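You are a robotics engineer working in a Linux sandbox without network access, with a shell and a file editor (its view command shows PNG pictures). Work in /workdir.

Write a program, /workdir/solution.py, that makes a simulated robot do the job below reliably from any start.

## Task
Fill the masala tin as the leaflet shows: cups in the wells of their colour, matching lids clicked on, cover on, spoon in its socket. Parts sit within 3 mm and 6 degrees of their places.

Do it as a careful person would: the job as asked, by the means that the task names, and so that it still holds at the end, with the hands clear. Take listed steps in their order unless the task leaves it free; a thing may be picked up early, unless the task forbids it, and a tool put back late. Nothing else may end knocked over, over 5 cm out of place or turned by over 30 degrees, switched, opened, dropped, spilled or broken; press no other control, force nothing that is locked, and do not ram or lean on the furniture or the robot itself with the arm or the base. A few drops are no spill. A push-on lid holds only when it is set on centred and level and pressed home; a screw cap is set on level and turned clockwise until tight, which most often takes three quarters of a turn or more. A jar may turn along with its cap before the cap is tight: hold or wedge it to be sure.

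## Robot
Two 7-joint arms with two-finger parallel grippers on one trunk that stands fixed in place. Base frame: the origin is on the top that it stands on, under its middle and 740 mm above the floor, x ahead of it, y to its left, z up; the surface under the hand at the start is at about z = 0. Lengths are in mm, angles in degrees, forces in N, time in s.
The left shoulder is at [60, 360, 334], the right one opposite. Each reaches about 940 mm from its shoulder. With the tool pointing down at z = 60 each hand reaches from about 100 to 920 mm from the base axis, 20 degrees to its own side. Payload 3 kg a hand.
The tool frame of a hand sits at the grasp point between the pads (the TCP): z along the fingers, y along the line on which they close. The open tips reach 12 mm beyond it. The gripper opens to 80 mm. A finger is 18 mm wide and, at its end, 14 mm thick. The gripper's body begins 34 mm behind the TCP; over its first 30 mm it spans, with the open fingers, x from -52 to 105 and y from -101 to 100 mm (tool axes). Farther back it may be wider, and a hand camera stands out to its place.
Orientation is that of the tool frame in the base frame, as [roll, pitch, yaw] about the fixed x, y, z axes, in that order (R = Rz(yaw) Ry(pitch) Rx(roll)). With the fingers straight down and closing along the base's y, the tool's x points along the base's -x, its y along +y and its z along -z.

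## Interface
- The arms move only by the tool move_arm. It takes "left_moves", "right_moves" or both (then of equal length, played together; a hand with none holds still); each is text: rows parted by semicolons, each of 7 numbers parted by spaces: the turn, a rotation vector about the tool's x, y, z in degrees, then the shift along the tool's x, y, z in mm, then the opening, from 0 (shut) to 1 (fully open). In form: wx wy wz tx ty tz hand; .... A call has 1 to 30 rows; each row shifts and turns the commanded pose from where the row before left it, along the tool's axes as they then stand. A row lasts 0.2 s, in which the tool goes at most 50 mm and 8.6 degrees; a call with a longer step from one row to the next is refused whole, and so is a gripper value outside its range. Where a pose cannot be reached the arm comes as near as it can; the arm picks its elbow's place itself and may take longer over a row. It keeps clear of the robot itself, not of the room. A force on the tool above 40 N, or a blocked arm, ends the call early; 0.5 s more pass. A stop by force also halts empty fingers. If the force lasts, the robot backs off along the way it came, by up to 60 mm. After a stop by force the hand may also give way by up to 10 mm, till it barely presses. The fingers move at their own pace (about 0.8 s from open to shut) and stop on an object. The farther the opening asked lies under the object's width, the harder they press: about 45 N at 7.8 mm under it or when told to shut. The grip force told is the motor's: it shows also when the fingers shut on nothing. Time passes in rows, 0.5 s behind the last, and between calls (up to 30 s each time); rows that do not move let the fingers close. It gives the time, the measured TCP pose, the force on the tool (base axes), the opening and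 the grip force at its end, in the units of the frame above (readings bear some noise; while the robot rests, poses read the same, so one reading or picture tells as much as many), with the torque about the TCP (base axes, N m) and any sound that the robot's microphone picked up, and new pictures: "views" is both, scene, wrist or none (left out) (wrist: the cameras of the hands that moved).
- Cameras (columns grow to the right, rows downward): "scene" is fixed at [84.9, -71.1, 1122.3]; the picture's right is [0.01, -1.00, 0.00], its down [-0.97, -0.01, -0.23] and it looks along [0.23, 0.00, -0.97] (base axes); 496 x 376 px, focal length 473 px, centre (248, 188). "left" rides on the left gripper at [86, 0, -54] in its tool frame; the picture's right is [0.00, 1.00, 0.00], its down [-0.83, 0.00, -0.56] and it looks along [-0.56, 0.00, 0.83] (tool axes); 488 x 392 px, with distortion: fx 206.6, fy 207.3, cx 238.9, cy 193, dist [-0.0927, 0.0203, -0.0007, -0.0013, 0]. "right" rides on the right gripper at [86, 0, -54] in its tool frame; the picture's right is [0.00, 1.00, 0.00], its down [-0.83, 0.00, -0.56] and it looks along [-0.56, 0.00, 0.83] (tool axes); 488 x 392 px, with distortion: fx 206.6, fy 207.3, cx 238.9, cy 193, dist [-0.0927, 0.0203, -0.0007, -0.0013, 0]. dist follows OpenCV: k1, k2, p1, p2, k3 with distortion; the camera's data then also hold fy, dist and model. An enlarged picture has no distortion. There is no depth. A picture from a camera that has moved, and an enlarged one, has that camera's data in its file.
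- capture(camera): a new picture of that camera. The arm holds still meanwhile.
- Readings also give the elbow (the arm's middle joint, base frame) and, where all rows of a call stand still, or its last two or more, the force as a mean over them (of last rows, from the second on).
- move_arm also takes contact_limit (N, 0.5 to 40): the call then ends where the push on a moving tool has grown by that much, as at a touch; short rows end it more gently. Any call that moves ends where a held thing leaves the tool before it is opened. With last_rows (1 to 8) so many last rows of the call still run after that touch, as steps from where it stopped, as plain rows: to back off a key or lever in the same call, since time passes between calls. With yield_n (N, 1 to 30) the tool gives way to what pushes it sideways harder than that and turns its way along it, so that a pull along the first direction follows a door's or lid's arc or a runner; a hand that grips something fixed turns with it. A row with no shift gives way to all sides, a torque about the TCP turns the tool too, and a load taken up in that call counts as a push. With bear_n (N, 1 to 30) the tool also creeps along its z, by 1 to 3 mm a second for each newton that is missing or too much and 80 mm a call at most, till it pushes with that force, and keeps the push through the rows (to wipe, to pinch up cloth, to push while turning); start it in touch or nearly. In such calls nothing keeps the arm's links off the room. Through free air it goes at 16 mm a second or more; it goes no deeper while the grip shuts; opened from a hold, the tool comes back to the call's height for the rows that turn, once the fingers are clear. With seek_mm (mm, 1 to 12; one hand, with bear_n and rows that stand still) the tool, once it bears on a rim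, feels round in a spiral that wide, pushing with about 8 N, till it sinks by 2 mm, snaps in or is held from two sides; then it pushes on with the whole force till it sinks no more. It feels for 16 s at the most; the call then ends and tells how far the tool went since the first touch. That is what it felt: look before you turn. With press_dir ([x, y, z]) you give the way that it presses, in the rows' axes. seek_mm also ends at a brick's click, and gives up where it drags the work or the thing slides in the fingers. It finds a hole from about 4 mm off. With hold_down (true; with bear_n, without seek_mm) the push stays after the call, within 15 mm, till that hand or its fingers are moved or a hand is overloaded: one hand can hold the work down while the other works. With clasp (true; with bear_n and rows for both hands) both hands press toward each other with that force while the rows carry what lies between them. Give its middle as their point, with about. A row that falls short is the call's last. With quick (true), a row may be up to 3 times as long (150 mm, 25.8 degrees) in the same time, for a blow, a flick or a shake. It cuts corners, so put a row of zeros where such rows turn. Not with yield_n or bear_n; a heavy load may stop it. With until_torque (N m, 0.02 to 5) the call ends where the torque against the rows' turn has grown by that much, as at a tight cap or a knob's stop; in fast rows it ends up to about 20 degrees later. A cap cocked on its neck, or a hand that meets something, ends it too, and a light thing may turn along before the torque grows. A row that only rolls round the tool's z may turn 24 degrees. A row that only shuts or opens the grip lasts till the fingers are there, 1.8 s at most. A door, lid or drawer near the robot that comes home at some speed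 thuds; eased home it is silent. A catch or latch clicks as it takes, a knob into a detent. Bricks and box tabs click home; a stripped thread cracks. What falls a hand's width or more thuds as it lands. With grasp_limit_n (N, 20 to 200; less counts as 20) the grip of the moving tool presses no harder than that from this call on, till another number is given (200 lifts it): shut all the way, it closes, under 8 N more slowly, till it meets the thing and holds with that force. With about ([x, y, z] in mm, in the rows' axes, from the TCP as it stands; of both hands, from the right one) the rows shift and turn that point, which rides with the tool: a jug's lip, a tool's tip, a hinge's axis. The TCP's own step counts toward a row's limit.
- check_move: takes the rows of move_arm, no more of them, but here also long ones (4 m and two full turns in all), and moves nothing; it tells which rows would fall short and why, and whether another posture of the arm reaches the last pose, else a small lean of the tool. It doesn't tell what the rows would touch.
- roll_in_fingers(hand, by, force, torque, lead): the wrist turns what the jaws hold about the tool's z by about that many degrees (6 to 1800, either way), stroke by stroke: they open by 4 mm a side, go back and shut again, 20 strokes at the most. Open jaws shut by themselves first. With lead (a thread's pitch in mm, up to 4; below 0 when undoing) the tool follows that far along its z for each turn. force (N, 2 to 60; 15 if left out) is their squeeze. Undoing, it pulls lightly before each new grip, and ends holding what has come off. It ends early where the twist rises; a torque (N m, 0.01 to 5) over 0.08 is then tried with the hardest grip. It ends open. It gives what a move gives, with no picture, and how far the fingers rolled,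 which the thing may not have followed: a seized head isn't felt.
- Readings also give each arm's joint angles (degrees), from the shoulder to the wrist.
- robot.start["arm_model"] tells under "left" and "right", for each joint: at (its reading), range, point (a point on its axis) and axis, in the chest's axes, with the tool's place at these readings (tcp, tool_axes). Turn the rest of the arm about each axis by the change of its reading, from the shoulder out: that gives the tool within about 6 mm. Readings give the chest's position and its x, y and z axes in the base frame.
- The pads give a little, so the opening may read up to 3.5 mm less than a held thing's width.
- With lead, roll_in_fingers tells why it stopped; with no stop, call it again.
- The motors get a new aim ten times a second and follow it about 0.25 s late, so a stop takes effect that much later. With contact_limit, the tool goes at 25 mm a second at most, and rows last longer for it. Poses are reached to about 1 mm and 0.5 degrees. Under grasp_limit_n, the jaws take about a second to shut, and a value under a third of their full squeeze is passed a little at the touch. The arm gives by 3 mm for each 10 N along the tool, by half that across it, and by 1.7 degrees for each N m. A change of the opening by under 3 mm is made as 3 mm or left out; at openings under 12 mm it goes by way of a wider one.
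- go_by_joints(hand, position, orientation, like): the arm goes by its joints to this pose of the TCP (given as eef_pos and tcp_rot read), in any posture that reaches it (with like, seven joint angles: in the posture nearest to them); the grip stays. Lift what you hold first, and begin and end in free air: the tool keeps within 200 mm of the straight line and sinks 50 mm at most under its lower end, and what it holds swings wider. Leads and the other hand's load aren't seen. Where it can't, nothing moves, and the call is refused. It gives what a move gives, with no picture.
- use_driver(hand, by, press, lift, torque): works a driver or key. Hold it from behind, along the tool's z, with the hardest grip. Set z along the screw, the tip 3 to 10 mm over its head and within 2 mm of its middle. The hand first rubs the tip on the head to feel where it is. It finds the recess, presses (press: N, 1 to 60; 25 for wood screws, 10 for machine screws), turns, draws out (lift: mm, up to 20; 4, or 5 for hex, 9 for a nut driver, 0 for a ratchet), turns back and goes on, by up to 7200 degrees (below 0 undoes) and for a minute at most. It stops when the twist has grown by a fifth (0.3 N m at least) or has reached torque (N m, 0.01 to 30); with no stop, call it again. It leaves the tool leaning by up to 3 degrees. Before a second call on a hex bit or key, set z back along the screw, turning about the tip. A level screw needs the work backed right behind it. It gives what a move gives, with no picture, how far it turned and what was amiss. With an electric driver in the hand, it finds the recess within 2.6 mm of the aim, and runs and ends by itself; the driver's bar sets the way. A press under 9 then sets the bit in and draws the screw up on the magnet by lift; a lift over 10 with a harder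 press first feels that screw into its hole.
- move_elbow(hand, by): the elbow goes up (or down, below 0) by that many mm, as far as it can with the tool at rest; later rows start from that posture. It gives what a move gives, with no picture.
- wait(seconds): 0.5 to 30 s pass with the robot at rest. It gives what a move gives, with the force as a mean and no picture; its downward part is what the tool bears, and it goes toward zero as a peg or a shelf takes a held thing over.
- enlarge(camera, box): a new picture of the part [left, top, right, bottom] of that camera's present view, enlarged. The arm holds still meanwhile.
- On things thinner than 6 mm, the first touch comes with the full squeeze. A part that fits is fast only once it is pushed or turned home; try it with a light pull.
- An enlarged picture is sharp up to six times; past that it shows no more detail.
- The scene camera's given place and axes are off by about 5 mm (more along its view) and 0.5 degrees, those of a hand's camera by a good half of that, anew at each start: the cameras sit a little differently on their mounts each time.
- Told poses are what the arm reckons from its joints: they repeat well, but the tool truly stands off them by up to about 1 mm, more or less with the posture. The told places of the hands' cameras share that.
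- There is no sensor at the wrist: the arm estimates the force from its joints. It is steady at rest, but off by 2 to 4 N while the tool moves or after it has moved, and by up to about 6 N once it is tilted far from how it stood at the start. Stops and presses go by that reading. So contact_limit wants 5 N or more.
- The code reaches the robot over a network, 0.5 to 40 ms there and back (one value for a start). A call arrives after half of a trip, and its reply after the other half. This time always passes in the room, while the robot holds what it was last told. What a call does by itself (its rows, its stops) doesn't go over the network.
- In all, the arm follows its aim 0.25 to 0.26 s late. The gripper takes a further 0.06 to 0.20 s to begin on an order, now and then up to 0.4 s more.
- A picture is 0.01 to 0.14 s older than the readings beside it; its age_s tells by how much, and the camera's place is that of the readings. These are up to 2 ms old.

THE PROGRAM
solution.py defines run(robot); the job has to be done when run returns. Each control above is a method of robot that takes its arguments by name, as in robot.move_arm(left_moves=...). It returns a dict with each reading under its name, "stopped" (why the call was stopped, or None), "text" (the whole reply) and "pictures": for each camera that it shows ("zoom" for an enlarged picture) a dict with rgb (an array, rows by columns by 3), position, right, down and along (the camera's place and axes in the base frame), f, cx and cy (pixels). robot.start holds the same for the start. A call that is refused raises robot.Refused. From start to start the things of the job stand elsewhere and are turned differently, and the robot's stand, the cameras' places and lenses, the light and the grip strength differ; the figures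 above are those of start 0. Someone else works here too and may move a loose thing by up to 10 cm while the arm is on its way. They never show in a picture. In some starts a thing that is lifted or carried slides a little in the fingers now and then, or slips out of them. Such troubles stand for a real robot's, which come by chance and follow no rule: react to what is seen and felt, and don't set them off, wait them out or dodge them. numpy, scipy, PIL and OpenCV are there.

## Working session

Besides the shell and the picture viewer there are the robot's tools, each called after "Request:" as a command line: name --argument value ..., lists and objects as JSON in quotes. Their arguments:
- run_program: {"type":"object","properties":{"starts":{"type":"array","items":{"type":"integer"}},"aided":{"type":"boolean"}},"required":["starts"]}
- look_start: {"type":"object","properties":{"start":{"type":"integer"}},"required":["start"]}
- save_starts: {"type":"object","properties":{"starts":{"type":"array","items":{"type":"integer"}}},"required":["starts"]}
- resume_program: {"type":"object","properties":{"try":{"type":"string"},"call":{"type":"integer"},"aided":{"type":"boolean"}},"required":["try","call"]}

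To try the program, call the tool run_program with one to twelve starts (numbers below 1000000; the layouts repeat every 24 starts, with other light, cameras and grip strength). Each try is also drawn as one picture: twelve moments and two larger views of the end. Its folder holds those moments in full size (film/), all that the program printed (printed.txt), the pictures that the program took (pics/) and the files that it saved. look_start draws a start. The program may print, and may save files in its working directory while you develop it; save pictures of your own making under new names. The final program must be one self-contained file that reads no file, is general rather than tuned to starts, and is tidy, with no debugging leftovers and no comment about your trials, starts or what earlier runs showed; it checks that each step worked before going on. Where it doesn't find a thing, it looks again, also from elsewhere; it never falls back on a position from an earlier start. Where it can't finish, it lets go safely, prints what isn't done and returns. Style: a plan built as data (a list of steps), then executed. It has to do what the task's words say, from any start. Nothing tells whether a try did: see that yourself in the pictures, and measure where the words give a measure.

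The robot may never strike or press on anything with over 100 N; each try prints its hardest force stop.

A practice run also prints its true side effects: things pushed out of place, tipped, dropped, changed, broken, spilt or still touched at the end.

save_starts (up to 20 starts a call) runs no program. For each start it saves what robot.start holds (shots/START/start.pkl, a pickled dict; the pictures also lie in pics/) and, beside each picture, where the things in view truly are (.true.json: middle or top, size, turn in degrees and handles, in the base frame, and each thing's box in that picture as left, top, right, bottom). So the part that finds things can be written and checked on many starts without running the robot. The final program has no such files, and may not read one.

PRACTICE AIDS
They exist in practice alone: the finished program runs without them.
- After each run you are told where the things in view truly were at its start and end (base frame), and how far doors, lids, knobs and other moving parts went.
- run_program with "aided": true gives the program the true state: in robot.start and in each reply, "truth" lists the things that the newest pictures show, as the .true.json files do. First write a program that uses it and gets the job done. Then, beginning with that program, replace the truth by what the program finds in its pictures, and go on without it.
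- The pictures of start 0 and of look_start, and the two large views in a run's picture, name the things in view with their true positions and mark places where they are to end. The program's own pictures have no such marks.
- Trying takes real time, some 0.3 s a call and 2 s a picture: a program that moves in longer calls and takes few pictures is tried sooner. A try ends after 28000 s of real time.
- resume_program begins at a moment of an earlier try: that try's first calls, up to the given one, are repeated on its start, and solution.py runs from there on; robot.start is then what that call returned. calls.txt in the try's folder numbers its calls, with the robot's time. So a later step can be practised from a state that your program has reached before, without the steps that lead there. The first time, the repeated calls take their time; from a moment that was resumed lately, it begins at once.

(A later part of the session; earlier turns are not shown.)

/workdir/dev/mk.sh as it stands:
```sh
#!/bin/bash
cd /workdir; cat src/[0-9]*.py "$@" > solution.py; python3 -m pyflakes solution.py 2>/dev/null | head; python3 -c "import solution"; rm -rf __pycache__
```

```bash
cd /workdir; cat src/50_view.py src/55_chart.py
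```

```text
# ------------------------------------------------------- pictures and outlines

CLEAR_EDGE = 0.05                    # a step in tone that stands out of the grain
FLIP = (1, -1, -1)                   # turns a thing's axes upside down


class View:
    """One picture of a hand's camera: where points fall in it, what hides them, and its edges."""

    def __init__(self, picture, arm, spheres):
        self.arm, self.spheres = arm, spheres
        self.size = np.array(picture["rgb"].shape[1::-1])
        self.told = np.array(picture["position"], float)
        self.axes = np.array([picture["right"], picture["down"], picture["along"]], float)
        self.focal = np.array([picture["f"], picture.get("fy", picture["f"])])
        self.centre = np.array([picture["cx"], picture["cy"]]) - 0.5
        self.lens = picture.get("dist", np.zeros(5))
        # Tones are logarithms of the colours, so that an edge is as strong in the shade as in the light.
        self.tone = np.log(cv2.GaussianBlur(picture["rgb"].astype(np.float32), (0, 0), 0.7) + 18)
        self.cast, self.tensors = np.zeros(3), {}

    @property
    def eye(self):
        return self.told + self.arm.mount @ self.axes

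    def project(self, points):
        """Pixels of points; those that the lens doesn't take in fall far outside the picture."""
        local = (points - self.eye) @ self.axes.T
        depth = np.maximum(local[..., 2], 1e-3)
        x, y = local[..., 0] / depth, local[..., 1] / depth
        k1, k2, p1, p2, _ = self.lens
        r2 = x * x + y * y
        gain = 1 + r2 * (k1 + k2 * r2)
        pixels = np.stack([x * gain + 2 * p1 * x * y + p2 * (r2 + 2 * x * x),
                           y * gain + 2 * p2 * x * y + p1 * (r2 + 2 * y * y)], -1) * self.focal + self.centre
        return np.where(r2[..., None] < 3.5, pixels, -1e3)

    def normals(self, points, tangents):
        """Pixels of an outline's points, and the outline's normals there."""
        pixels = self.project(points)
        along = self.project(points + 0.1 * tangents) - pixels
        return pixels, along[..., ::-1] * (1, -1) / (length(along)[..., None] + 1e-9)

    def scale(self, point):
        """Pixels to the mm at this point."""
        return self.focal[0] / length(point - self.eye)

    def sees(self, points, tubes=(), leaflet=None):
        """Which points lie in the picture, hidden neither by the robot nor by tubes (x, y, bore, radius, bottom, top)."""
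        pixels, rays = self.project(points), self.eye - points
        clear = np.all((pixels > 2) & (pixels < self.size - 3), -1)
        towards = self.eye - self.spheres[:, :3]
        share = np.clip(rays @ towards.T / (rays * rays).sum(-1)[..., None], 0, 1)
        missed = (towards * towards).sum(1) - share * (2 * rays @ towards.T - share * (rays * rays).sum(-1)[..., None])
        clear &= np.all(missed > self.spheres[:, 3] ** 2, -1)
        for x, y, bore, radius, bottom, top in tubes:
            low, high = (np.clip((z - points[..., 2]) / rays[..., 2], 0, 1)[..., None] for z in (bottom + 0.5, top - 0.5))
            first, last = (points[..., :2] - (x, y) + share * rays[..., :2] for share in (low, high))
            span = last - first
            nearest = first + span * np.clip(-(first * span).sum(-1) / ((span * span).sum(-1) + 1e-9), 0, 1)[..., None]
            clear &= ((low == high)[..., 0] | (length(nearest) > radius - 0.7)
                      | (np.maximum(length(first), length(last)) < bore + 0.7))
        if leaflet is not None:
            for share in np.linspace(0, 0.7, 15):
                clear &= leaflet.gap(at_height(points + share * rays, 0)) > 8
        return clear

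    def edginess(self, pixels, normals, blur):
        """How clearly an edge runs across these normals, from -1 (it runs along them) to 1."""
        if blur not in self.tensors:
            self.tensors[blur] = edge_field(self.tone, blur)
        field = sample(self.tensors[blur], pixels)
        return field[..., 0] * (normals[..., 0] ** 2 - normals[..., 1] ** 2) + field[..., 1] * 2 * normals.prod(-1)

    def nearest_edges(self, pixels, normals, reach):
        """How many pixels along each normal the likeliest edge lies, and how much to make of it."""
        steps = np.arange(-int(2 * reach) - 2, int(2 * reach) + 3) / 2
        profiles = sample(self.tone, pixels[:, None] + steps[:, None] * normals[:, None])
        slopes, steps = length(profiles[:, 4:] - profiles[:, :-4]), steps[2:-2]
        peaks = np.zeros_like(slopes)
        peaks[:, 1:-1] = slopes[:, 1:-1] * (slopes[:, 1:-1] >= np.maximum(slopes[:, 2:], slopes[:, :-2]))
        peaks = peaks ** 2 / (peaks ** 2 + (3 * CLEAR_EDGE) ** 2) * (1 - (steps / (reach + 0.5)) ** 2) ** 2
        return steps[peaks.argmax(1)], peaks.max(1)

    def tones(self, points, tubes=(), leaflet=None):
        """The tones at those of the points that it sees."""
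        points = points[self.sees(points, tubes, leaflet)]
        return sample(self.tone, self.project(points)) if len(points) else np.zeros((0, 3))

    def balance(self, tubes, leaflet):
        """Take the camera's cast and exposure out of the tones, by what the bare table looks like."""
        table = at_height(np.array(list(product(range(100, 600, 15), range(-600, 600, 15)))), 0)
        tones = self.tones(table[length(table - self.eye) < 2.5 * self.eye[2]], tubes, leaflet)
        self.cast = np.median(tones if len(tones) > 20 else self.tone.reshape(-1, 3), 0)
        self.tone -= self.cast


def sample(image, pixels):
    flat = pixels.reshape(-1, pixels.shape[-2], 2).astype(np.float32)
    return cv2.remap(image, flat, None, cv2.INTER_LINEAR, borderMode=cv2.BORDER_REPLICATE).reshape(*pixels.shape[:-1], -1)


def edge_field(tone, blur):
    """Edges as vectors at twice their normal's angle: near 1 long where they are clear, near 0 in grain."""
    smooth = cv2.GaussianBlur(tone, (0, 0), blur)
    gx, gy = (cv2.Sobel(smooth, -1, *order, scale=blur / 8) for order in ((1, 0), (0, 1)))
    xx, yy, xy = (gx * gx).sum(-1), (gy * gy).sum(-1), (gx * gy).sum(-1)
    return np.dstack([xx - yy, 2 * xy]) / (xx + yy + CLEAR_EDGE ** 2)[..., None]


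def circle(radius, z, centre=(0, 0), spacing=3.0):
    """Points (with their tangents beside them) round a level circle."""
    angles = np.linspace(0, 360, max(12, int(2 * np.pi * radius / spacing)), endpoint=False)
    return np.hstack([at_height(radius * unit(angles) + centre, z), at_height(unit(angles + 90), 0)])


def line(first, last, spacing=3.0):
    first, last = np.array(first, float), np.array(last, float)
    points = np.linspace(first, last, int(length(last - first) / spacing) + 2)
    return np.hstack([points, np.broadcast_to((last - first) / length(last - first), points.shape)])


def flanks(radius, first, last, eye):
    """The two edges of a rod between these points, as seen from the eye."""
    first, last = np.array(first, float), np.array(last, float)
    axis = (last - first) / length(last - first)
    towards = eye - first - (eye - first) @ axis * axis
    if length(towards) < 1.3 * radius:
        return np.zeros((0, 6))
    near, towards = radius / length(towards), towards / length(towards)
    offsets = [radius * (near * towards + side * np.sqrt(1 - near ** 2) * np.cross(axis, towards)) for side in (-1, 1)]
    return np.vstack([line(first + offset, last + offset) for offset in offsets])


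def halves(radius, z, eye, centre=(0, 0), spacing=3.0):
    """The part of a level circle that faces the eye, and the part that faces away."""
    points = circle(radius, z, centre, spacing)
    near = ((eye[:2] - points[:, :2]) * (points[:, :2] - centre)).sum(1) > 0
    return points[near], points[~near]


def bowl_edge(long, wide, spacing):
    """An edge of the rim of the spoon's bowl, but for where the handle joins it."""
    edge = circle(1, 0, spacing=spacing) * (long / 2, wide / 2, 1, long, wide, 1)
    edge[:, 3:] /= length(edge[:, 3:])[:, None]
    return edge[edge[:, 0] > -0.45 * long] + (BOWL_MIDDLE, 0, BOWL_RIM, 0, 0, 0)


def outline_of(kind, eye):
    """The edges of a kind of thing that show from an eye at this point, both in the thing's axes."""
    if kind == "cup":
        parts = [flanks(CUP_RADIUS, (0, 0, 3), (0, 0, CUP_HEIGHT - 3), eye), *halves(CUP_RADIUS - 0.2, 0.3, eye)[:1 + (eye[2] < -10)]]
        parts += ([circle(CUP_LIP, CUP_HEIGHT), circle(CUP_LIP - 1.5, CUP_HEIGHT - 1.3, spacing=5)] if eye[2] > CUP_HEIGHT + 10
                  else [halves(CUP_RADIUS - 0.5, CUP_HEIGHT, eye)[0]])
    elif kind == "lid" and eye[2] < 0:
        parts = [halves(LID_RADIUS, LID_TOP - 0.5, eye)[0], halves(LID_RADIUS, LID_PLUG, eye)[1],
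                 circle(PLUG_RADIUS - 1, 0), halves(PLUG_RADIUS - 0.5, LID_PLUG, eye)[0]]
    elif kind == "lid":
        top = circle(LID_RADIUS, LID_TOP)
        parts = [top[top[:, :2] @ unit(bearing(eye)) > -0.88 * LID_RADIUS], halves(LID_RADIUS - 0.2, LID_PLUG, eye, spacing=2)[0],
                 halves(LID_KNOB, LID_HEIGHT - 0.2, eye, spacing=2)[1], halves(LID_KNOB, LID_HEIGHT - 1.5, eye, spacing=2)[0]]
    elif kind == "cover":
        parts = [circle(COVER_WINDOW, COVER_TOP, spacing=6), circle(COVER_RADIUS - 0.5, COVER_TOP - 0.3, spacing=6),
                 halves(COVER_KNOB - 0.5, COVER_HEIGHT - 0.5, eye)[1]]
    elif kind == "spoon":
        parts = [flanks(np.interp(along + 5, *TAPER), (along, 0, 0), (along + 9, 0, 0), eye) for along in range(-38, 23, 12)]
        end = circle(HANDLE_RADIUS - 0.3, HANDLE_END + 0.3, spacing=2)[:, [2, 0, 1, 5, 3, 4]]
        parts += [end[end[:, 1:3] @ unit(bearing(eye[1:])) * np.sign(eye[0] - HANDLE_END) > 1.5],
                  bowl_edge(BOWL_LENGTH, BOWL_WIDTH, 0.25)]
    elif kind == "bowl":
        parts = [bowl_edge(BOWL_LENGTH, BOWL_WIDTH, 0.12), bowl_edge(*BOWL_HOLLOW, 0.12)]
    elif kind == "socket":
        parts = [circle(radius, SOCKET_TOP, (SOCKET_ARM, 0), 2) for radius in (SOCKET_RADIUS, SOCKET_BORE)]
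    elif kind == "closed tin":
        parts = [outline_of("tin", eye), outline_of("cover", eye - (0, 0, TIN_LEDGE)) + (0, 0, TIN_LEDGE, 0, 0, 0)]
    else:
        parts = [outline_of("socket", eye)] + [circle(radius, RIM_TOP, spacing=6) for radius in (RIM_RADIUS, RIM_BORE)]
        parts += [circle(WELL_RADIUS, WELL_TOP, centre, 4) for centre in WELLS]
        parts += [halves(LABEL_RADIUS, WELL_FLOOR + 0.5, eye, centre, 4)[1] for centre in WELLS]
    return np.vstack(parts)


def patches_of(thing, eye):
    """Patches (points in the thing's axes) whose colour tells the thing, each with the tone that it should have."""
    if thing.kind == "lid":
        return [(np.vstack([ring(radius, LID_TOP * (eye[2] > 0), 16) for radius in (15, 20)]), PAINTS[thing.spice][0])]
    if thing.kind == "cup":
        wall = np.vstack([ring(CUP_RADIUS, z, 24) for z in (14, 22, 30, 36)])
        facing = (wall[:, :2] * (eye - wall)[:, :2]).sum(1) > 0.2 * CUP_RADIUS * length(eye - wall)
        bottom = np.vstack([ring(radius, 0, 10) for radius in (5, 11)])
        mouth = bottom + (0, 0, CUP_HEIGHT)
        shown = bottom[bottom[:, 2] - 0.8 * length(eye[:2]) > eye[2]], wall[facing], mouth[mouth[:, 2] + 30 < eye[2]]
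        return list(zip(shown, PAINTS[thing.spice]))
    if thing.kind == "spoon":
        return [(line((-35, y, z), (25, y, z))[:, :3], tone) for y, z, tone in ((0, 4, WOOD), (-20, -6, 0), (20, -6, 0))]
    return []


def tone_gap(seen, expected):
    """How unlike two tones are; light and shade count for little."""
    gap = np.asarray(seen) - expected
    return length(gap - 0.7 * gap.mean(-1, keepdims=True))


def placed(outline, axes, origin):
    """An outline's points and tangents in the base frame, for one frame of a thing or a batch of them."""
    axes = np.swapaxes(axes, -1, -2)
    return outline[:, :3] @ axes + origin[..., None, :], outline[:, 3:] @ axes


class Sight:
    """The edges of a thing at about this place that some views should show, and their fit to the pictures."""

    def __init__(self, views, kind, place, tubes=(), leaflet=None, flipped=False):
        self.kind, self.place, self.parts, self.share = kind, np.array(place, float), [], 0.0
        self.hiding, self.flipped = (tubes, leaflet), flipped
        axes, origin = self.frame(self.place)
        for view in views:
            outline = outline_of(kind, (view.eye - origin) @ axes)
            points = placed(outline, axes, origin)[0]
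            shown = view.sees(points, tubes, leaflet)
            self.share = max(self.share, shown.mean())
            if shown.sum() > 8:
                self.parts.append((view, outline[shown], view.scale(points[shown].mean(0))))
        self.lever = np.r_[1, 1, 1, 2 * [np.radians(np.sqrt(outline[:, :3].var(0).sum()))]]

    def frame(self, places):
        """The thing's axes and origin at these places."""
        return thing_axes(places) * (FLIP if self.flipped else 1), places[..., :3]

    def match(self, places, step=0.0):
        """How well the edges lie on the pictures' at these places (which are step mm apart), up to 1."""
        total, count = np.zeros(places.shape[:-1]), 0
        for view, outline, scale in self.parts:
            blur = 2 ** (np.round(2 * np.log2(max(1, 0.6 * step * scale))) / 2)
            outline = outline[::1 + len(outline) // 90] if step else outline
            total += view.edginess(*view.normals(*placed(outline, *self.frame(places))), blur).sum(-1)
            count += len(outline)
        return total / max(count, 1)

    @property
    def score(self):
        return float(self.match(self.place))

    def misfit(self, thing):
        """How far the colours here are from the thing's."""
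        (axes, origin), gaps = self.frame(self.place), []
        for patch in zip(*[patches_of(thing, (view.eye - origin) @ axes) for view, _, _ in self.parts]):
            tones = np.vstack([view.tones(origin + points @ axes.T, *self.hiding)
                               for (view, _, _), (points, _) in zip(self.parts, patch)])
            if len(tones) > 4:
                gaps.append(tone_gap(np.median(tones, 0), patch[0][1]))
        return max(gaps, default=1.0 if thing.spice else 0.0)

    def search(self, span):
        """Go to the best place within this span of each of its five numbers, from coarse to fine."""
        span = np.array(span, float)
        extents = (2 * span * self.lever)[span > 0]
        step = max(1.5, (extents.prod() / 2500) ** (1 / len(extents)))
        counts = 2 * np.ceil(span * self.lever / step).astype(int) + 1
        places = self.place + np.array(list(product(*map(np.linspace, -span, span, counts))))
        around = np.array(list(product(*[(-1, 0, 1) if free else (0,) for free in span]))) / self.lever
        while True:
            places = places[np.argsort(-self.match(places, step))[:600 // len(around) // 4 + 4]]
            if step <= 1.5:
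                self.place = places[0]
                return self
            step /= 2
            places = (places[:, None] + step * around).reshape(-1, 5)

    def refine(self, spread):
        """Pull the edges onto those near them; spread tells how far each number of the place may be off."""
        guess, spread = self.place, np.array(spread, float)
        for reach in (2.2, 1.6, 1.2, 0.9, 0.7, 0.6):
            stiffness, pull = np.eye(5), (guess - self.place) / (spread + 1e-9)
            for view, outline, scale in self.parts:
                pixels, normals = view.normals(*placed(outline, *self.frame(self.place)))
                offsets, weights = view.nearest_edges(pixels, normals, max(reach * scale, 1.5))
                nudged = view.project(placed(outline, *self.frame(self.place + 0.05 * np.eye(5)))[0])
                rates = ((nudged - pixels) * normals).sum(-1).T / (0.05 * scale) * spread
                weighted = rates.T * weights * min(scale, 2.5) ** 2 / 2
                stiffness, pull = stiffness + weighted @ rates, pull + weighted @ offsets / scale
            self.place = self.place + np.linalg.solve(stiffness, pull) * spread
        return self


class Slant(Sight):
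    """A Sight of a round thing that may lean any way: its numbers are the middle of its top and two angles of lean."""

    def frame(self, places):
        leans = at_height(places[..., 3:], 0)
        axes = Rotation.from_rotvec(leans.reshape(-1, 3), degrees=True).as_matrix().reshape(*leans.shape, 3)
        axes = axes * (FLIP if self.flipped else 1)
        return axes, places[..., :3] - KINDS[self.kind].top * axes[..., 2]

    def settled(self, views, span, spread):
        """The best fit within this span, with the edges that show from there."""
        return Slant(views, self.kind, copy(self).search(span).place, *self.hiding, self.flipped).refine(spread)

    def reversed(self, views):
        """The best fit of the same shape with its ends swapped."""
        (axes, origin), kind = self.frame(self.place), KINDS[self.kind]
        top = origin + (2 * kind.waist - kind.top) * axes[:, 2]
        guess = Slant(views, self.kind, np.r_[top, self.place[3:]], *self.hiding, flipped=True)
        return guess.settled(views, (5, 5, 5, 6, 6), (4, 4, 4, 10, 10))

    @property
    def resting(self):
        """The thing's place in the usual terms."""
        axes, origin = self.frame(self.place)
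        slant = np.degrees(np.arccos(axes[2, 2]))
        return np.r_[origin, bearing(axes[:2, 2]), slant] if slant else np.r_[origin[:2], origin[2] * (origin[2] > 3), 0, 0]


# ------------------------------------------------------ the table from above

CELL = 2.0
CHART = np.stack(np.meshgrid(np.arange(-60, 740, CELL), np.arange(-700, 700, CELL), indexing="ij"), -1)
STEEPEST = 1.9                       # how far out a camera is heeded, for each mm of its height


def stamp(points, values):
    """A kernel with these values at these points (mm from its middle)."""
    reach = int(np.abs(points).max() / CELL) + 3
    kernel = np.zeros((2 * reach + 1, 2 * reach + 1), np.float32)
    np.add.at(kernel, tuple(np.rint(points / CELL).astype(int).T + reach), values)
    return cv2.GaussianBlur(kernel, (0, 0), 0.5)


def correlate(image, points, values):
    return cv2.filter2D(image, -1, stamp(points, values), borderType=cv2.BORDER_CONSTANT)


def likeness(image, points, values):
    """How closely the image follows these values at these points from each cell, up to 1."""
    values = (values - values.mean()) / values.std()
    mean, square, common = (correlate(*pair) / len(points) for pair in (
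        (image, points, 1), (image ** 2, points, 1), (image, points, values)))
    return common / np.sqrt(np.maximum(square - mean ** 2, 0) + 0.015 ** 2)


class Chart:
    """What some views show together on level planes; an edge that lies in a plane falls on the same cells in all."""

    def __init__(self, views, tubes=(), leaflet=None):
        self.views, self.tubes, self.leaflet = views, tubes, leaflet
        self.levels = {}

    def layers(self, z):
        """For each view, its tones on this plane and where it sees the plane."""
        coarse = at_height(CHART[2::5, 2::5], z)
        for view in self.views:
            seen = length(coarse[..., :2] - view.eye[:2]) < STEEPEST * (view.eye[2] - z)
            seen[seen] = view.sees(coarse[seen], self.tubes, self.leaflet)
            seen = cv2.resize(seen.astype(np.float32), None, fx=5, fy=5) > 0.7
            pixels = np.zeros(CHART.shape, np.float32)
            near = maximum_filter(seen, 9)
            pixels[near] = view.project(at_height(CHART[near], z))
            yield sample(view.tone, pixels), seen

    def level(self, z):
        """The views' mean edge field on this plane, and where any of them sees it."""
        if z not in self.levels:
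            total, count = np.zeros(CHART.shape, np.float32), np.zeros(CHART.shape[:2], np.float32)
            for tones, seen in self.layers(z):
                total += edge_field(tones, 1.0) * seen[..., None]
                count += seen
            self.levels[z] = total / np.maximum(count, 1)[..., None], np.minimum(count, 1)
        return self.levels[z]

    def bareness(self):
        """1 where some view shows the bare table's colour, -1 where none does, 0 where none looks."""
        bare = np.full(CHART.shape[:2], -1, np.float32)
        for tones, seen in self.layers(0):
            tinge = length(tones - tones.mean(-1, keepdims=True))
            bare = np.where(seen, np.maximum(bare, np.exp(-(tinge / 0.15) ** 2)), bare)
        return np.where(bare < 0, 0, 2 * bare - 1).astype(np.float32)

    def warmth(self, z):
        """How much redder and less blue each cell is than those round it; wood stands out of the table by that."""
        total, count = np.zeros((2, *CHART.shape[:2]), np.float32)
        for tones, seen in self.layers(z):
            warmth, seen = tones[..., 0] - tones[..., 2], seen.astype(np.float32)
            round_it = cv2.blur(warmth * seen, (41, 41)) / (cv2.blur(seen, (41, 41)) + 1e-6)
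            total += np.clip(warmth - round_it, -0.2, 0.2) * seen
            count += seen
        return total / np.maximum(count, 1)

    def tint(self, z, tone):
        """How nearly the cells round each have this tone in all the views, up to 1."""
        total, count = np.zeros((2, *CHART.shape[:2]), np.float32)
        for tones, seen in self.layers(z):
            total += np.exp(-(tone_gap(tones, tone) / 0.35) ** 2) * seen
            count += seen
        return cv2.GaussianBlur(total / np.maximum(count, 2), (0, 0), 12 / CELL)

    def scores(self, edges, heading):
        """How well level edges match when they are laid at each cell."""
        points, tangents = placed(edges, thing_axes(np.array([0, 0, 0, heading, 0.0])), np.zeros(3))
        total = seen = 0
        for z in np.unique(edges[:, 2]):
            field, shown = self.level(z)
            at = points[edges[:, 2] == z, :2]
            angles = 2 * (bearing(tangents[edges[:, 2] == z]) + 90)
            total += correlate(field[..., 1], at, unit(angles)[:, 1]) - correlate(field[..., 0], at, unit(angles)[:, 0])
            seen += correlate(shown, at, 1)
        return total / np.maximum(seen, 0.7 * len(edges))


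def peaks(scores, headings, least, most):
    """The places at which scores(heading) is highest, the best first."""
    best, facing = np.zeros((2, *CHART.shape[:2]))
    for heading in headings:
        score = scores(heading)
        facing[score > best] = heading
        best = np.maximum(best, score)
    cells = map(tuple, np.argwhere((best == maximum_filter(best, 13)) & (best > least)))
    return [np.r_[CHART[cell], 0, facing[cell], 0] for cell in sorted(cells, key=lambda cell: -best[cell])[:most]]
```

```bash
cd /workdir; cat src/60_eyes.py
```

```text
# ------------------------------------------------------------- finding things

# Level edges by which each kind of thing is first picked out on a chart.
MARKS = {
    "tin": np.vstack([circle((RIM_RADIUS + RIM_BORE) / 2, RIM_TOP, spacing=1), circle(WELL_RADIUS, WELL_TOP, spacing=0.5)]),
    "cover": np.vstack([circle(radius, COVER_TOP, spacing=1) for radius in (COVER_WINDOW, COVER_RADIUS - 1)]),
    "cup": circle(CUP_LIP, CUP_HEIGHT, spacing=1),
    "lid": np.vstack([circle(LID_RADIUS, LID_TOP - 2, spacing=1), circle(LID_KNOB, LID_HEIGHT, spacing=1)]),
}
MARKS["closed tin"] = MARKS["cover"] + (0, 0, TIN_LEDGE, 0, 0, 0)
# The spoon is picked out by its shape: a patch of points round it, and which of them lie on it.
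SPOON_PATCH = np.array(list(product(np.arange(HANDLE_END - 13, BOWL_END + 13, CELL), np.arange(-21, 22, CELL))))
SPOON_SHAPE = 1.0 * ((np.abs(SPOON_PATCH[:, 1]) < np.interp(SPOON_PATCH[:, 0], *TAPER, left=0, right=0))
                     | (length((SPOON_PATCH - (BOWL_MIDDLE, 0)) / (BOWL_LENGTH, BOWL_WIDTH)) < 0.5))
PLAIN, SURE, DOUBTFUL, GONE = 0.7, 0.45, 0.35, 0.25      # for a Sight's score
OFF_COLOUR, OTHER_COLOUR = 0.36, 0.6      # for its misfit, on the bare table and among reflections


def look_alikes(kind, place):
    """Other places at which a thing shows many of the same edges: the spoon end for end, the tin a well further on."""
    if kind == "spoon":
        return [place + (*(BOWL_END + HANDLE_END) * unit(place[3]), 0, 180, 0)]
    return [place + (*WELL_RING * unit(place[3] + turn), 0, 0, 0) for turn in range(30, 360, 60) if kind == "tin"]


class Eyes:
    """Takes pictures with the hands' cameras, and keeps the bench up to date from them."""

    def __init__(self, arms, bench):
        self.arms, self.bench = arms, bench

    def look(self, arm, box=None):
        reply = arm.call("capture", camera=arm.side) if box is None else arm.call("enlarge", camera=arm.side, box=box)
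        picture = reply["pictures"][arm.side if box is None else "zoom"]
        pads = [(x, side * (arm.width / 2 + y), z, 6) for side, x, y, z in product((-1, 1), (-5, 5), (6, 13), (7.5, 0, -7))]
        hand = np.vstack([hand_spheres(arm.width), pads])
        hand[:, :3] = hand[:, :3] @ arm.axes.T + arm.measured[:3]
        spheres = [POST_FOOT, POST_POLE, hand]
        for each in self.arms:
            links, grip = each.chain.spheres(each.joints[None], each.width)
            spheres += [links[0]] if each is arm else [links[0], grip[0]]
        spheres = np.vstack(spheres)
        view = View(picture, arm, spheres[length(spheres[:, :3] - picture["position"]) > spheres[:, 3] + 15])
        for each in self.arms:
            if each.held:
                each.held.place = each.hold.place(each.measured)
        if box is None:
            view.balance(self.bench.tubes(), None)
        return view

    def look_closely(self, arm, point, zoom=2.2):
        """A picture, and an enlarged one about this point."""
        wide = self.look(arm)
        half = wide.size / (2 * zoom)
        middle = np.clip(wide.project(point), half, wide.size - half)
        close = self.look(arm, [int(edge) for edge in np.r_[middle - half, middle + half]])
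        close.tone -= wide.cast
        return [wide, close]

    def shape(self, thing):
        return "closed tin" if thing.kind == "tin" and self.bench.things["cover"].home else thing.kind

    def sight(self, views, thing, place=None, shape=None):
        place = thing.place if place is None else place
        bench = self.bench.with_tin(place) if thing.kind == "tin" else self.bench
        return Sight(views, shape or self.shape(thing), place, bench.tubes(bench.things[thing.name]), bench.leaflet)

    def find_leaflet(self, views):
        """It hides a strip of the table as wide as itself."""
        bare, half = Chart(views).bareness(), LEAFLET_WIDTH / 2
        points = np.array(list(product(np.arange(-half - 29, half + 30, CELL), np.arange(-59, 30, CELL))))
        hidden = (np.abs(points[:, 0]) < half) & (points[:, 1] < 0)
        weights = np.where(hidden, -0.5 / hidden.sum(), 0.5 / (~hidden).sum())
        found = peaks(lambda heading: correlate(bare, points @ [unit(heading), unit(heading + 90)], weights),
                      np.arange(60, 120, 1.5), 0.5, 1)
        if not found:
            raise Trouble("the leaflet wasn't seen")
        self.bench.leaflet = Leaflet(found[0][:2], found[0][3], half + 8)

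    def candidates(self, views, thing, most):
        """Sights of what may be a thing of this kind on the table, away from the known things."""
        chart, spoon = Chart(views, self.bench.tubes(thing), self.bench.leaflet), thing.kind == "spoon"
        if spoon:
            warmth = chart.warmth(HANDLE_RADIUS)
            places = peaks(lambda heading: likeness(warmth, SPOON_PATCH @ [unit(heading), unit(heading + 90)], SPOON_SHAPE),
                           range(0, 360, 8), 0.6, most)
        else:
            places = peaks(lambda heading: chart.scores(MARKS[self.shape(thing)], heading),
                           (0 if thing.place is None else thing.place[3],), 0.25, most)
        for place in places:
            sight = self.sight(views, thing, raised(place, HANDLE_RADIUS * spoon))
            turn = {"spoon": 8, "tin": 30}.get(thing.kind, 0)
            sight = self.sight(views, thing, sight.search((7, 7, 0, turn, 0)).place).refine((5, 5, 0, turn, 0))
            if sight.share > 0.55 and sight.score > (DOUBTFUL if spoon else SURE) and self.is_free(thing, sight.place):
                yield sight

    def is_free(self, thing, place):
        """No thing that is known takes up this place."""
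        x, y, _, radius, _ = np.array(Thing(thing.kind, place=place).columns()).T
        return not any(np.any(np.hypot(x - there[0], y - there[1]) < radius + there[3] - 12)
                       for other in self.bench.trusted(thing) for there in other.columns() if there[4] > place[2] + 8)

    def find(self, views, kinds=("cover", "tin", "cup", "lid", "spoon")):
        """Give each lost thing that these views show its place."""
        for kind in kinds:
            lost = [thing for thing in self.bench.lost() if thing.kind == kind]
            if not lost:
                continue
            sights = list(self.candidates(views, lost[0], len(lost) + 9))
            misfits = np.array([[sight.misfit(thing) for sight in sights] for thing in lost])
            for i, j in zip(*linear_sum_assignment(np.minimum(misfits, 0.6) - [sight.score for sight in sights])):
                if misfits[i, j] < OFF_COLOUR:
                    self.bench.put(lost[i], sights[j].place)

    def guesses(self, views, thing):
        """Where a fallen thing may be: where its level edges show at some height; for a cup on its side, its colour."""
        hiding, top = (self.bench.tubes(thing), self.bench.leaflet), KINDS[thing.kind].top
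        chart = Chart(views, *hiding)
        upright = [raised(place, z + top) for z in range(0, 64, 9) for place in
                   peaks(lambda heading: chart.scores(MARKS[thing.kind] + (0, 0, z, 0, 0, 0), heading), (0,), 0.12, 12)]
        lying = [np.r_[place[:2] + top / 2 * unit(heading), z, 85 * unit(heading + 90)]
                 for z in (CUP_RADIUS, CUP_RADIUS + 12) if thing.kind == "cup"
                 for place in peaks(lambda heading: chart.tint(z + 10, PAINTS[thing.spice][0]), (0,), 0.2, 4)
                 for heading in range(0, 360, 30)]
        for places, most in ((upright, 6), (lying, 5)):
            slants = [Slant(views, thing.kind, place, *hiding) for place in places if self.is_likely(thing, place)]
            chosen = []
            for slant in sorted(slants, key=lambda slant: slant.misfit(thing) - slant.match(slant.place, 6)):
                if len(chosen) < most and all(length((slant.place - other)[:3]) > 14 for other in chosen):
                    chosen.append(slant.place)
                    yield slant

    def is_likely(self, thing, top):
        """A fallen thing with its top here would be near where it fell, and wouldn't be just another one."""
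        others = [raised(other.place, KINDS[other.kind].top) for other in self.bench.trusted(thing) if other.kind == thing.kind]
        return length((top - thing.place)[:2]) < 260 and all(length((top - other)[:3] * (1, 1, 0.6)) > 14 for other in others)

    def is_possible(self, thing, place):
        """At this place a round thing would be sunk neither in the table nor in another thing."""
        kind, axis = KINDS[thing.kind], thing_axes(place)[:, 2]
        lowest = place[2] + min(0, kind.top * axis[2]) - kind.columns[0][2] * length(axis[:2])
        waist = place[:3] + kind.waist * axis
        return lowest > -7 and not any(bore <= length(waist[:2] - (x, y)) < radius - 5 and waist[2] < top - 3
                                       for x, y, bore, radius, _, top in self.bench.tubes(thing))

    def find_fallen(self, views, thing):
        """Look for a round thing that may lie askew or on others; tells whether it was found."""
        fits = []
        for guess in self.guesses(views, thing):
            fit = guess.settled(views, (9, 9, 8, 25, 25), (4, 4, 4, 10, 10))
            if length(fit.place[3:]) < 15:
                level = Slant(views, thing.kind, fit.place * (1, 1, 1, 0, 0), *guess.hiding)
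                level = level.settled(views, (4, 4, 6, 0, 0), (3, 3, 3, 0, 0))
                fit = level if level.score > fit.score - 0.04 else fit
            else:
                fit = max(fit, fit.settled(views, (6, 6, 6, 18, 18), (4, 4, 4, 10, 10)), key=lambda fit: fit.score)
            fits += [fit, fit.reversed(views)] if thing.spice and fit.score > DOUBTFUL else [fit]
        fits = [fit for fit in fits if fit.share > 0.5 and fit.score > SURE and fit.misfit(thing) < OTHER_COLOUR
                and self.is_likely(thing, fit.place) and self.is_possible(thing, fit.resting)]
        if fits:        # of two that fit alike, the nearer and more upright one
            self.bench.put(thing, max(fits, key=lambda fit: fit.score - fit.misfit(thing) / 4
                                      - (fit.resting[4] + length((fit.place - thing.place)[:2])) / 3000).resting)
        return bool(fits)

    def calibrate(self, views):
        """Seen from several sides the tin has to stand in one place, which tells how the cameras are mounted."""
        tin = self.bench.tin
        sights = {view: self.sight([view], tin).search((9, 9, 9, 4, 0)).refine((10, 10, 10, 5, 0)) for view in views}
        good = [view for view in views if sights[view].score > DOUBTFUL]
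        while len(good) >= 3:
            # The unknowns are each camera's shift, which is drawn toward zero, and the tin's x and y.
            rates = np.vstack([np.hstack([-view.axes.T * (view.arm is arm) for arm in self.arms] + [np.eye(3, 2)]) for view in good])
            seen = np.hstack([sights[view].place[:3] for view in good])
            solution = np.linalg.lstsq(np.vstack([rates, 0.1 * np.eye(6, 8)]), np.r_[seen, np.zeros(6)], rcond=None)[0]
            errors = length((rates @ solution - seen).reshape(-1, 3))
            if errors.max() < 2.5:
                for arm, shift in zip(self.arms, solution[:6].reshape(2, 3)):
                    arm.mount = arm.mount + shift
                self.bench.put(tin, np.r_[solution[6:], 0, np.median([sights[view].place[3] for view in good]), 0])
                return
            del good[errors.argmax()]
        tin.lost = True
        raise Trouble("the tin isn't where it was")

    def find_socket(self, views):
        """The wells repeat every sixth of a turn; the socket tells which way the tin faces."""
        tin = self.bench.tin
        self.bench.put(tin, max(turned(tin.place, tin.place[3] + np.arange(0, 360, 60)),
                                key=lambda place: self.sight(views, tin, place, "socket").search((3, 3, 0, 0, 0)).score))

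    def read_wells(self, views):
        """Tell each spice's well by the colour of its label."""
        tin, label = self.bench.tin.place, np.vstack([ring(radius, WELL_FLOOR, 12) for radius in (8, 14)])
        tones = [np.median(np.vstack([view.tones(tin[:3] + (label + (*well, 0)) @ thing_axes(tin).T) for view in views]), 0)
                 for well in WELLS]
        gaps = [[tone_gap(tone, paints[0]) for tone in tones] for paints in PAINTS.values()]
        self.bench.wells = dict(zip(PAINTS, WELLS[linear_sum_assignment(gaps)[1]]))

    def confirm(self, views, thing, span=8):
        """Look for a thing about where it should be, and note its exact place; tells whether it is there."""
        turn = {"spoon": 8, "tin": 4}.get(thing.kind, 0)
        sight = self.sight(views, thing).search((span, span, 0, turn, 0)).refine((5, 5, 0, turn, 0))
        thing.lost = sight.score < (DOUBTFUL if turn else SURE) or sight.misfit(thing) > OTHER_COLOUR
        for place in look_alikes(thing.kind, sight.place) if sight.score < PLAIN else ():
            thing.lost |= self.sight(views, thing, place).search((span, span, 0, turn, 0)).score > sight.score
        if not thing.lost:
            self.bench.put(thing, sight.place)
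        return not thing.lost

    def review(self, views, target):
        """Make sure of a thing that is to be taken, and of the loose things in plain view round it."""
        self.confirm(views, target)
        eye = views[0].eye
        for thing in self.bench.known(target):
            sight, away = self.sight(views, thing), length(thing.place[:2] - eye[:2])
            if thing.home or away > 350:
                continue
            if thing.kind in ("tin", "cover"):
                thing.lost |= sight.share > 0.3 and sight.search((8, 8, 0, 0, 0)).score < GONE
            elif length((thing.place - target.place)[:2]) < 170 and away < 1.2 * eye[2] and sight.share > 0.85:
                self.confirm(views, thing)
        if self.bench.lost():
            raise Trouble(f"not where it was: {', '.join(thing.name for thing in self.bench.lost())}")

    def in_hand(self, views, arm):
        """See how the thing sits in the fingers: as it was taken, unless it has clearly slid down. Tells if it is face down."""
        thing = arm.held
        depth = any(view.arm is not arm for view in views)          # with both cameras on it, its height shows too
        sight = max((Sight(views, thing.kind, thing.place, flipped=flipped).search((3, 3 + depth, 4 * depth, 0, 0))
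                     .refine((2.5, 2.5, 2.5 if depth else 0.7, 0, 0.7)) for flipped in {False, thing.kind == "spoon"}),
                    key=lambda sight: sight.score - 0.04 * sight.flipped)
        if depth or thing.kind != "spoon":
            half = max(0, KINDS[thing.kind].columns[-1][3] + FINGERTIPS - arm.hold.offset[2]) / 2      # of the way out of the grip
            slid = Sight(views, thing.kind, raised(thing.place, 2 - half), flipped=sight.flipped).search((8, 8, half + 2, 0, 14))
            slid = Sight(views, thing.kind, slid.place, flipped=sight.flipped).refine((3, 3, 3, 0, 4))
            sight = slid if slid.score > max(sight.score, DOUBTFUL) + 0.18 else sight
        if sight.score < GONE:
            raise Trouble(f"the {thing.name} sits badly in the fingers")
        thing.place = sight.place
        arm.hold = arm.hold.between(thing.place, arm.measured)
        return sight.flipped
```

```bash
cd /workdir; dev/mk.sh; python3 dev/unused.py; wc -l solution.py; grep -n "open(\|pickle\|truth" solution.py; cp solution.py dev/solution_038.py; md5sum solution.py
```

```text
unused ['run']
attrs stored only []
long [(770, 134), (1128, 134), (1568, 133), (1800, 133)]
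2046 solution.py
ef7c9dfc3493570c4ee378739cea4a0e  solution.py
```

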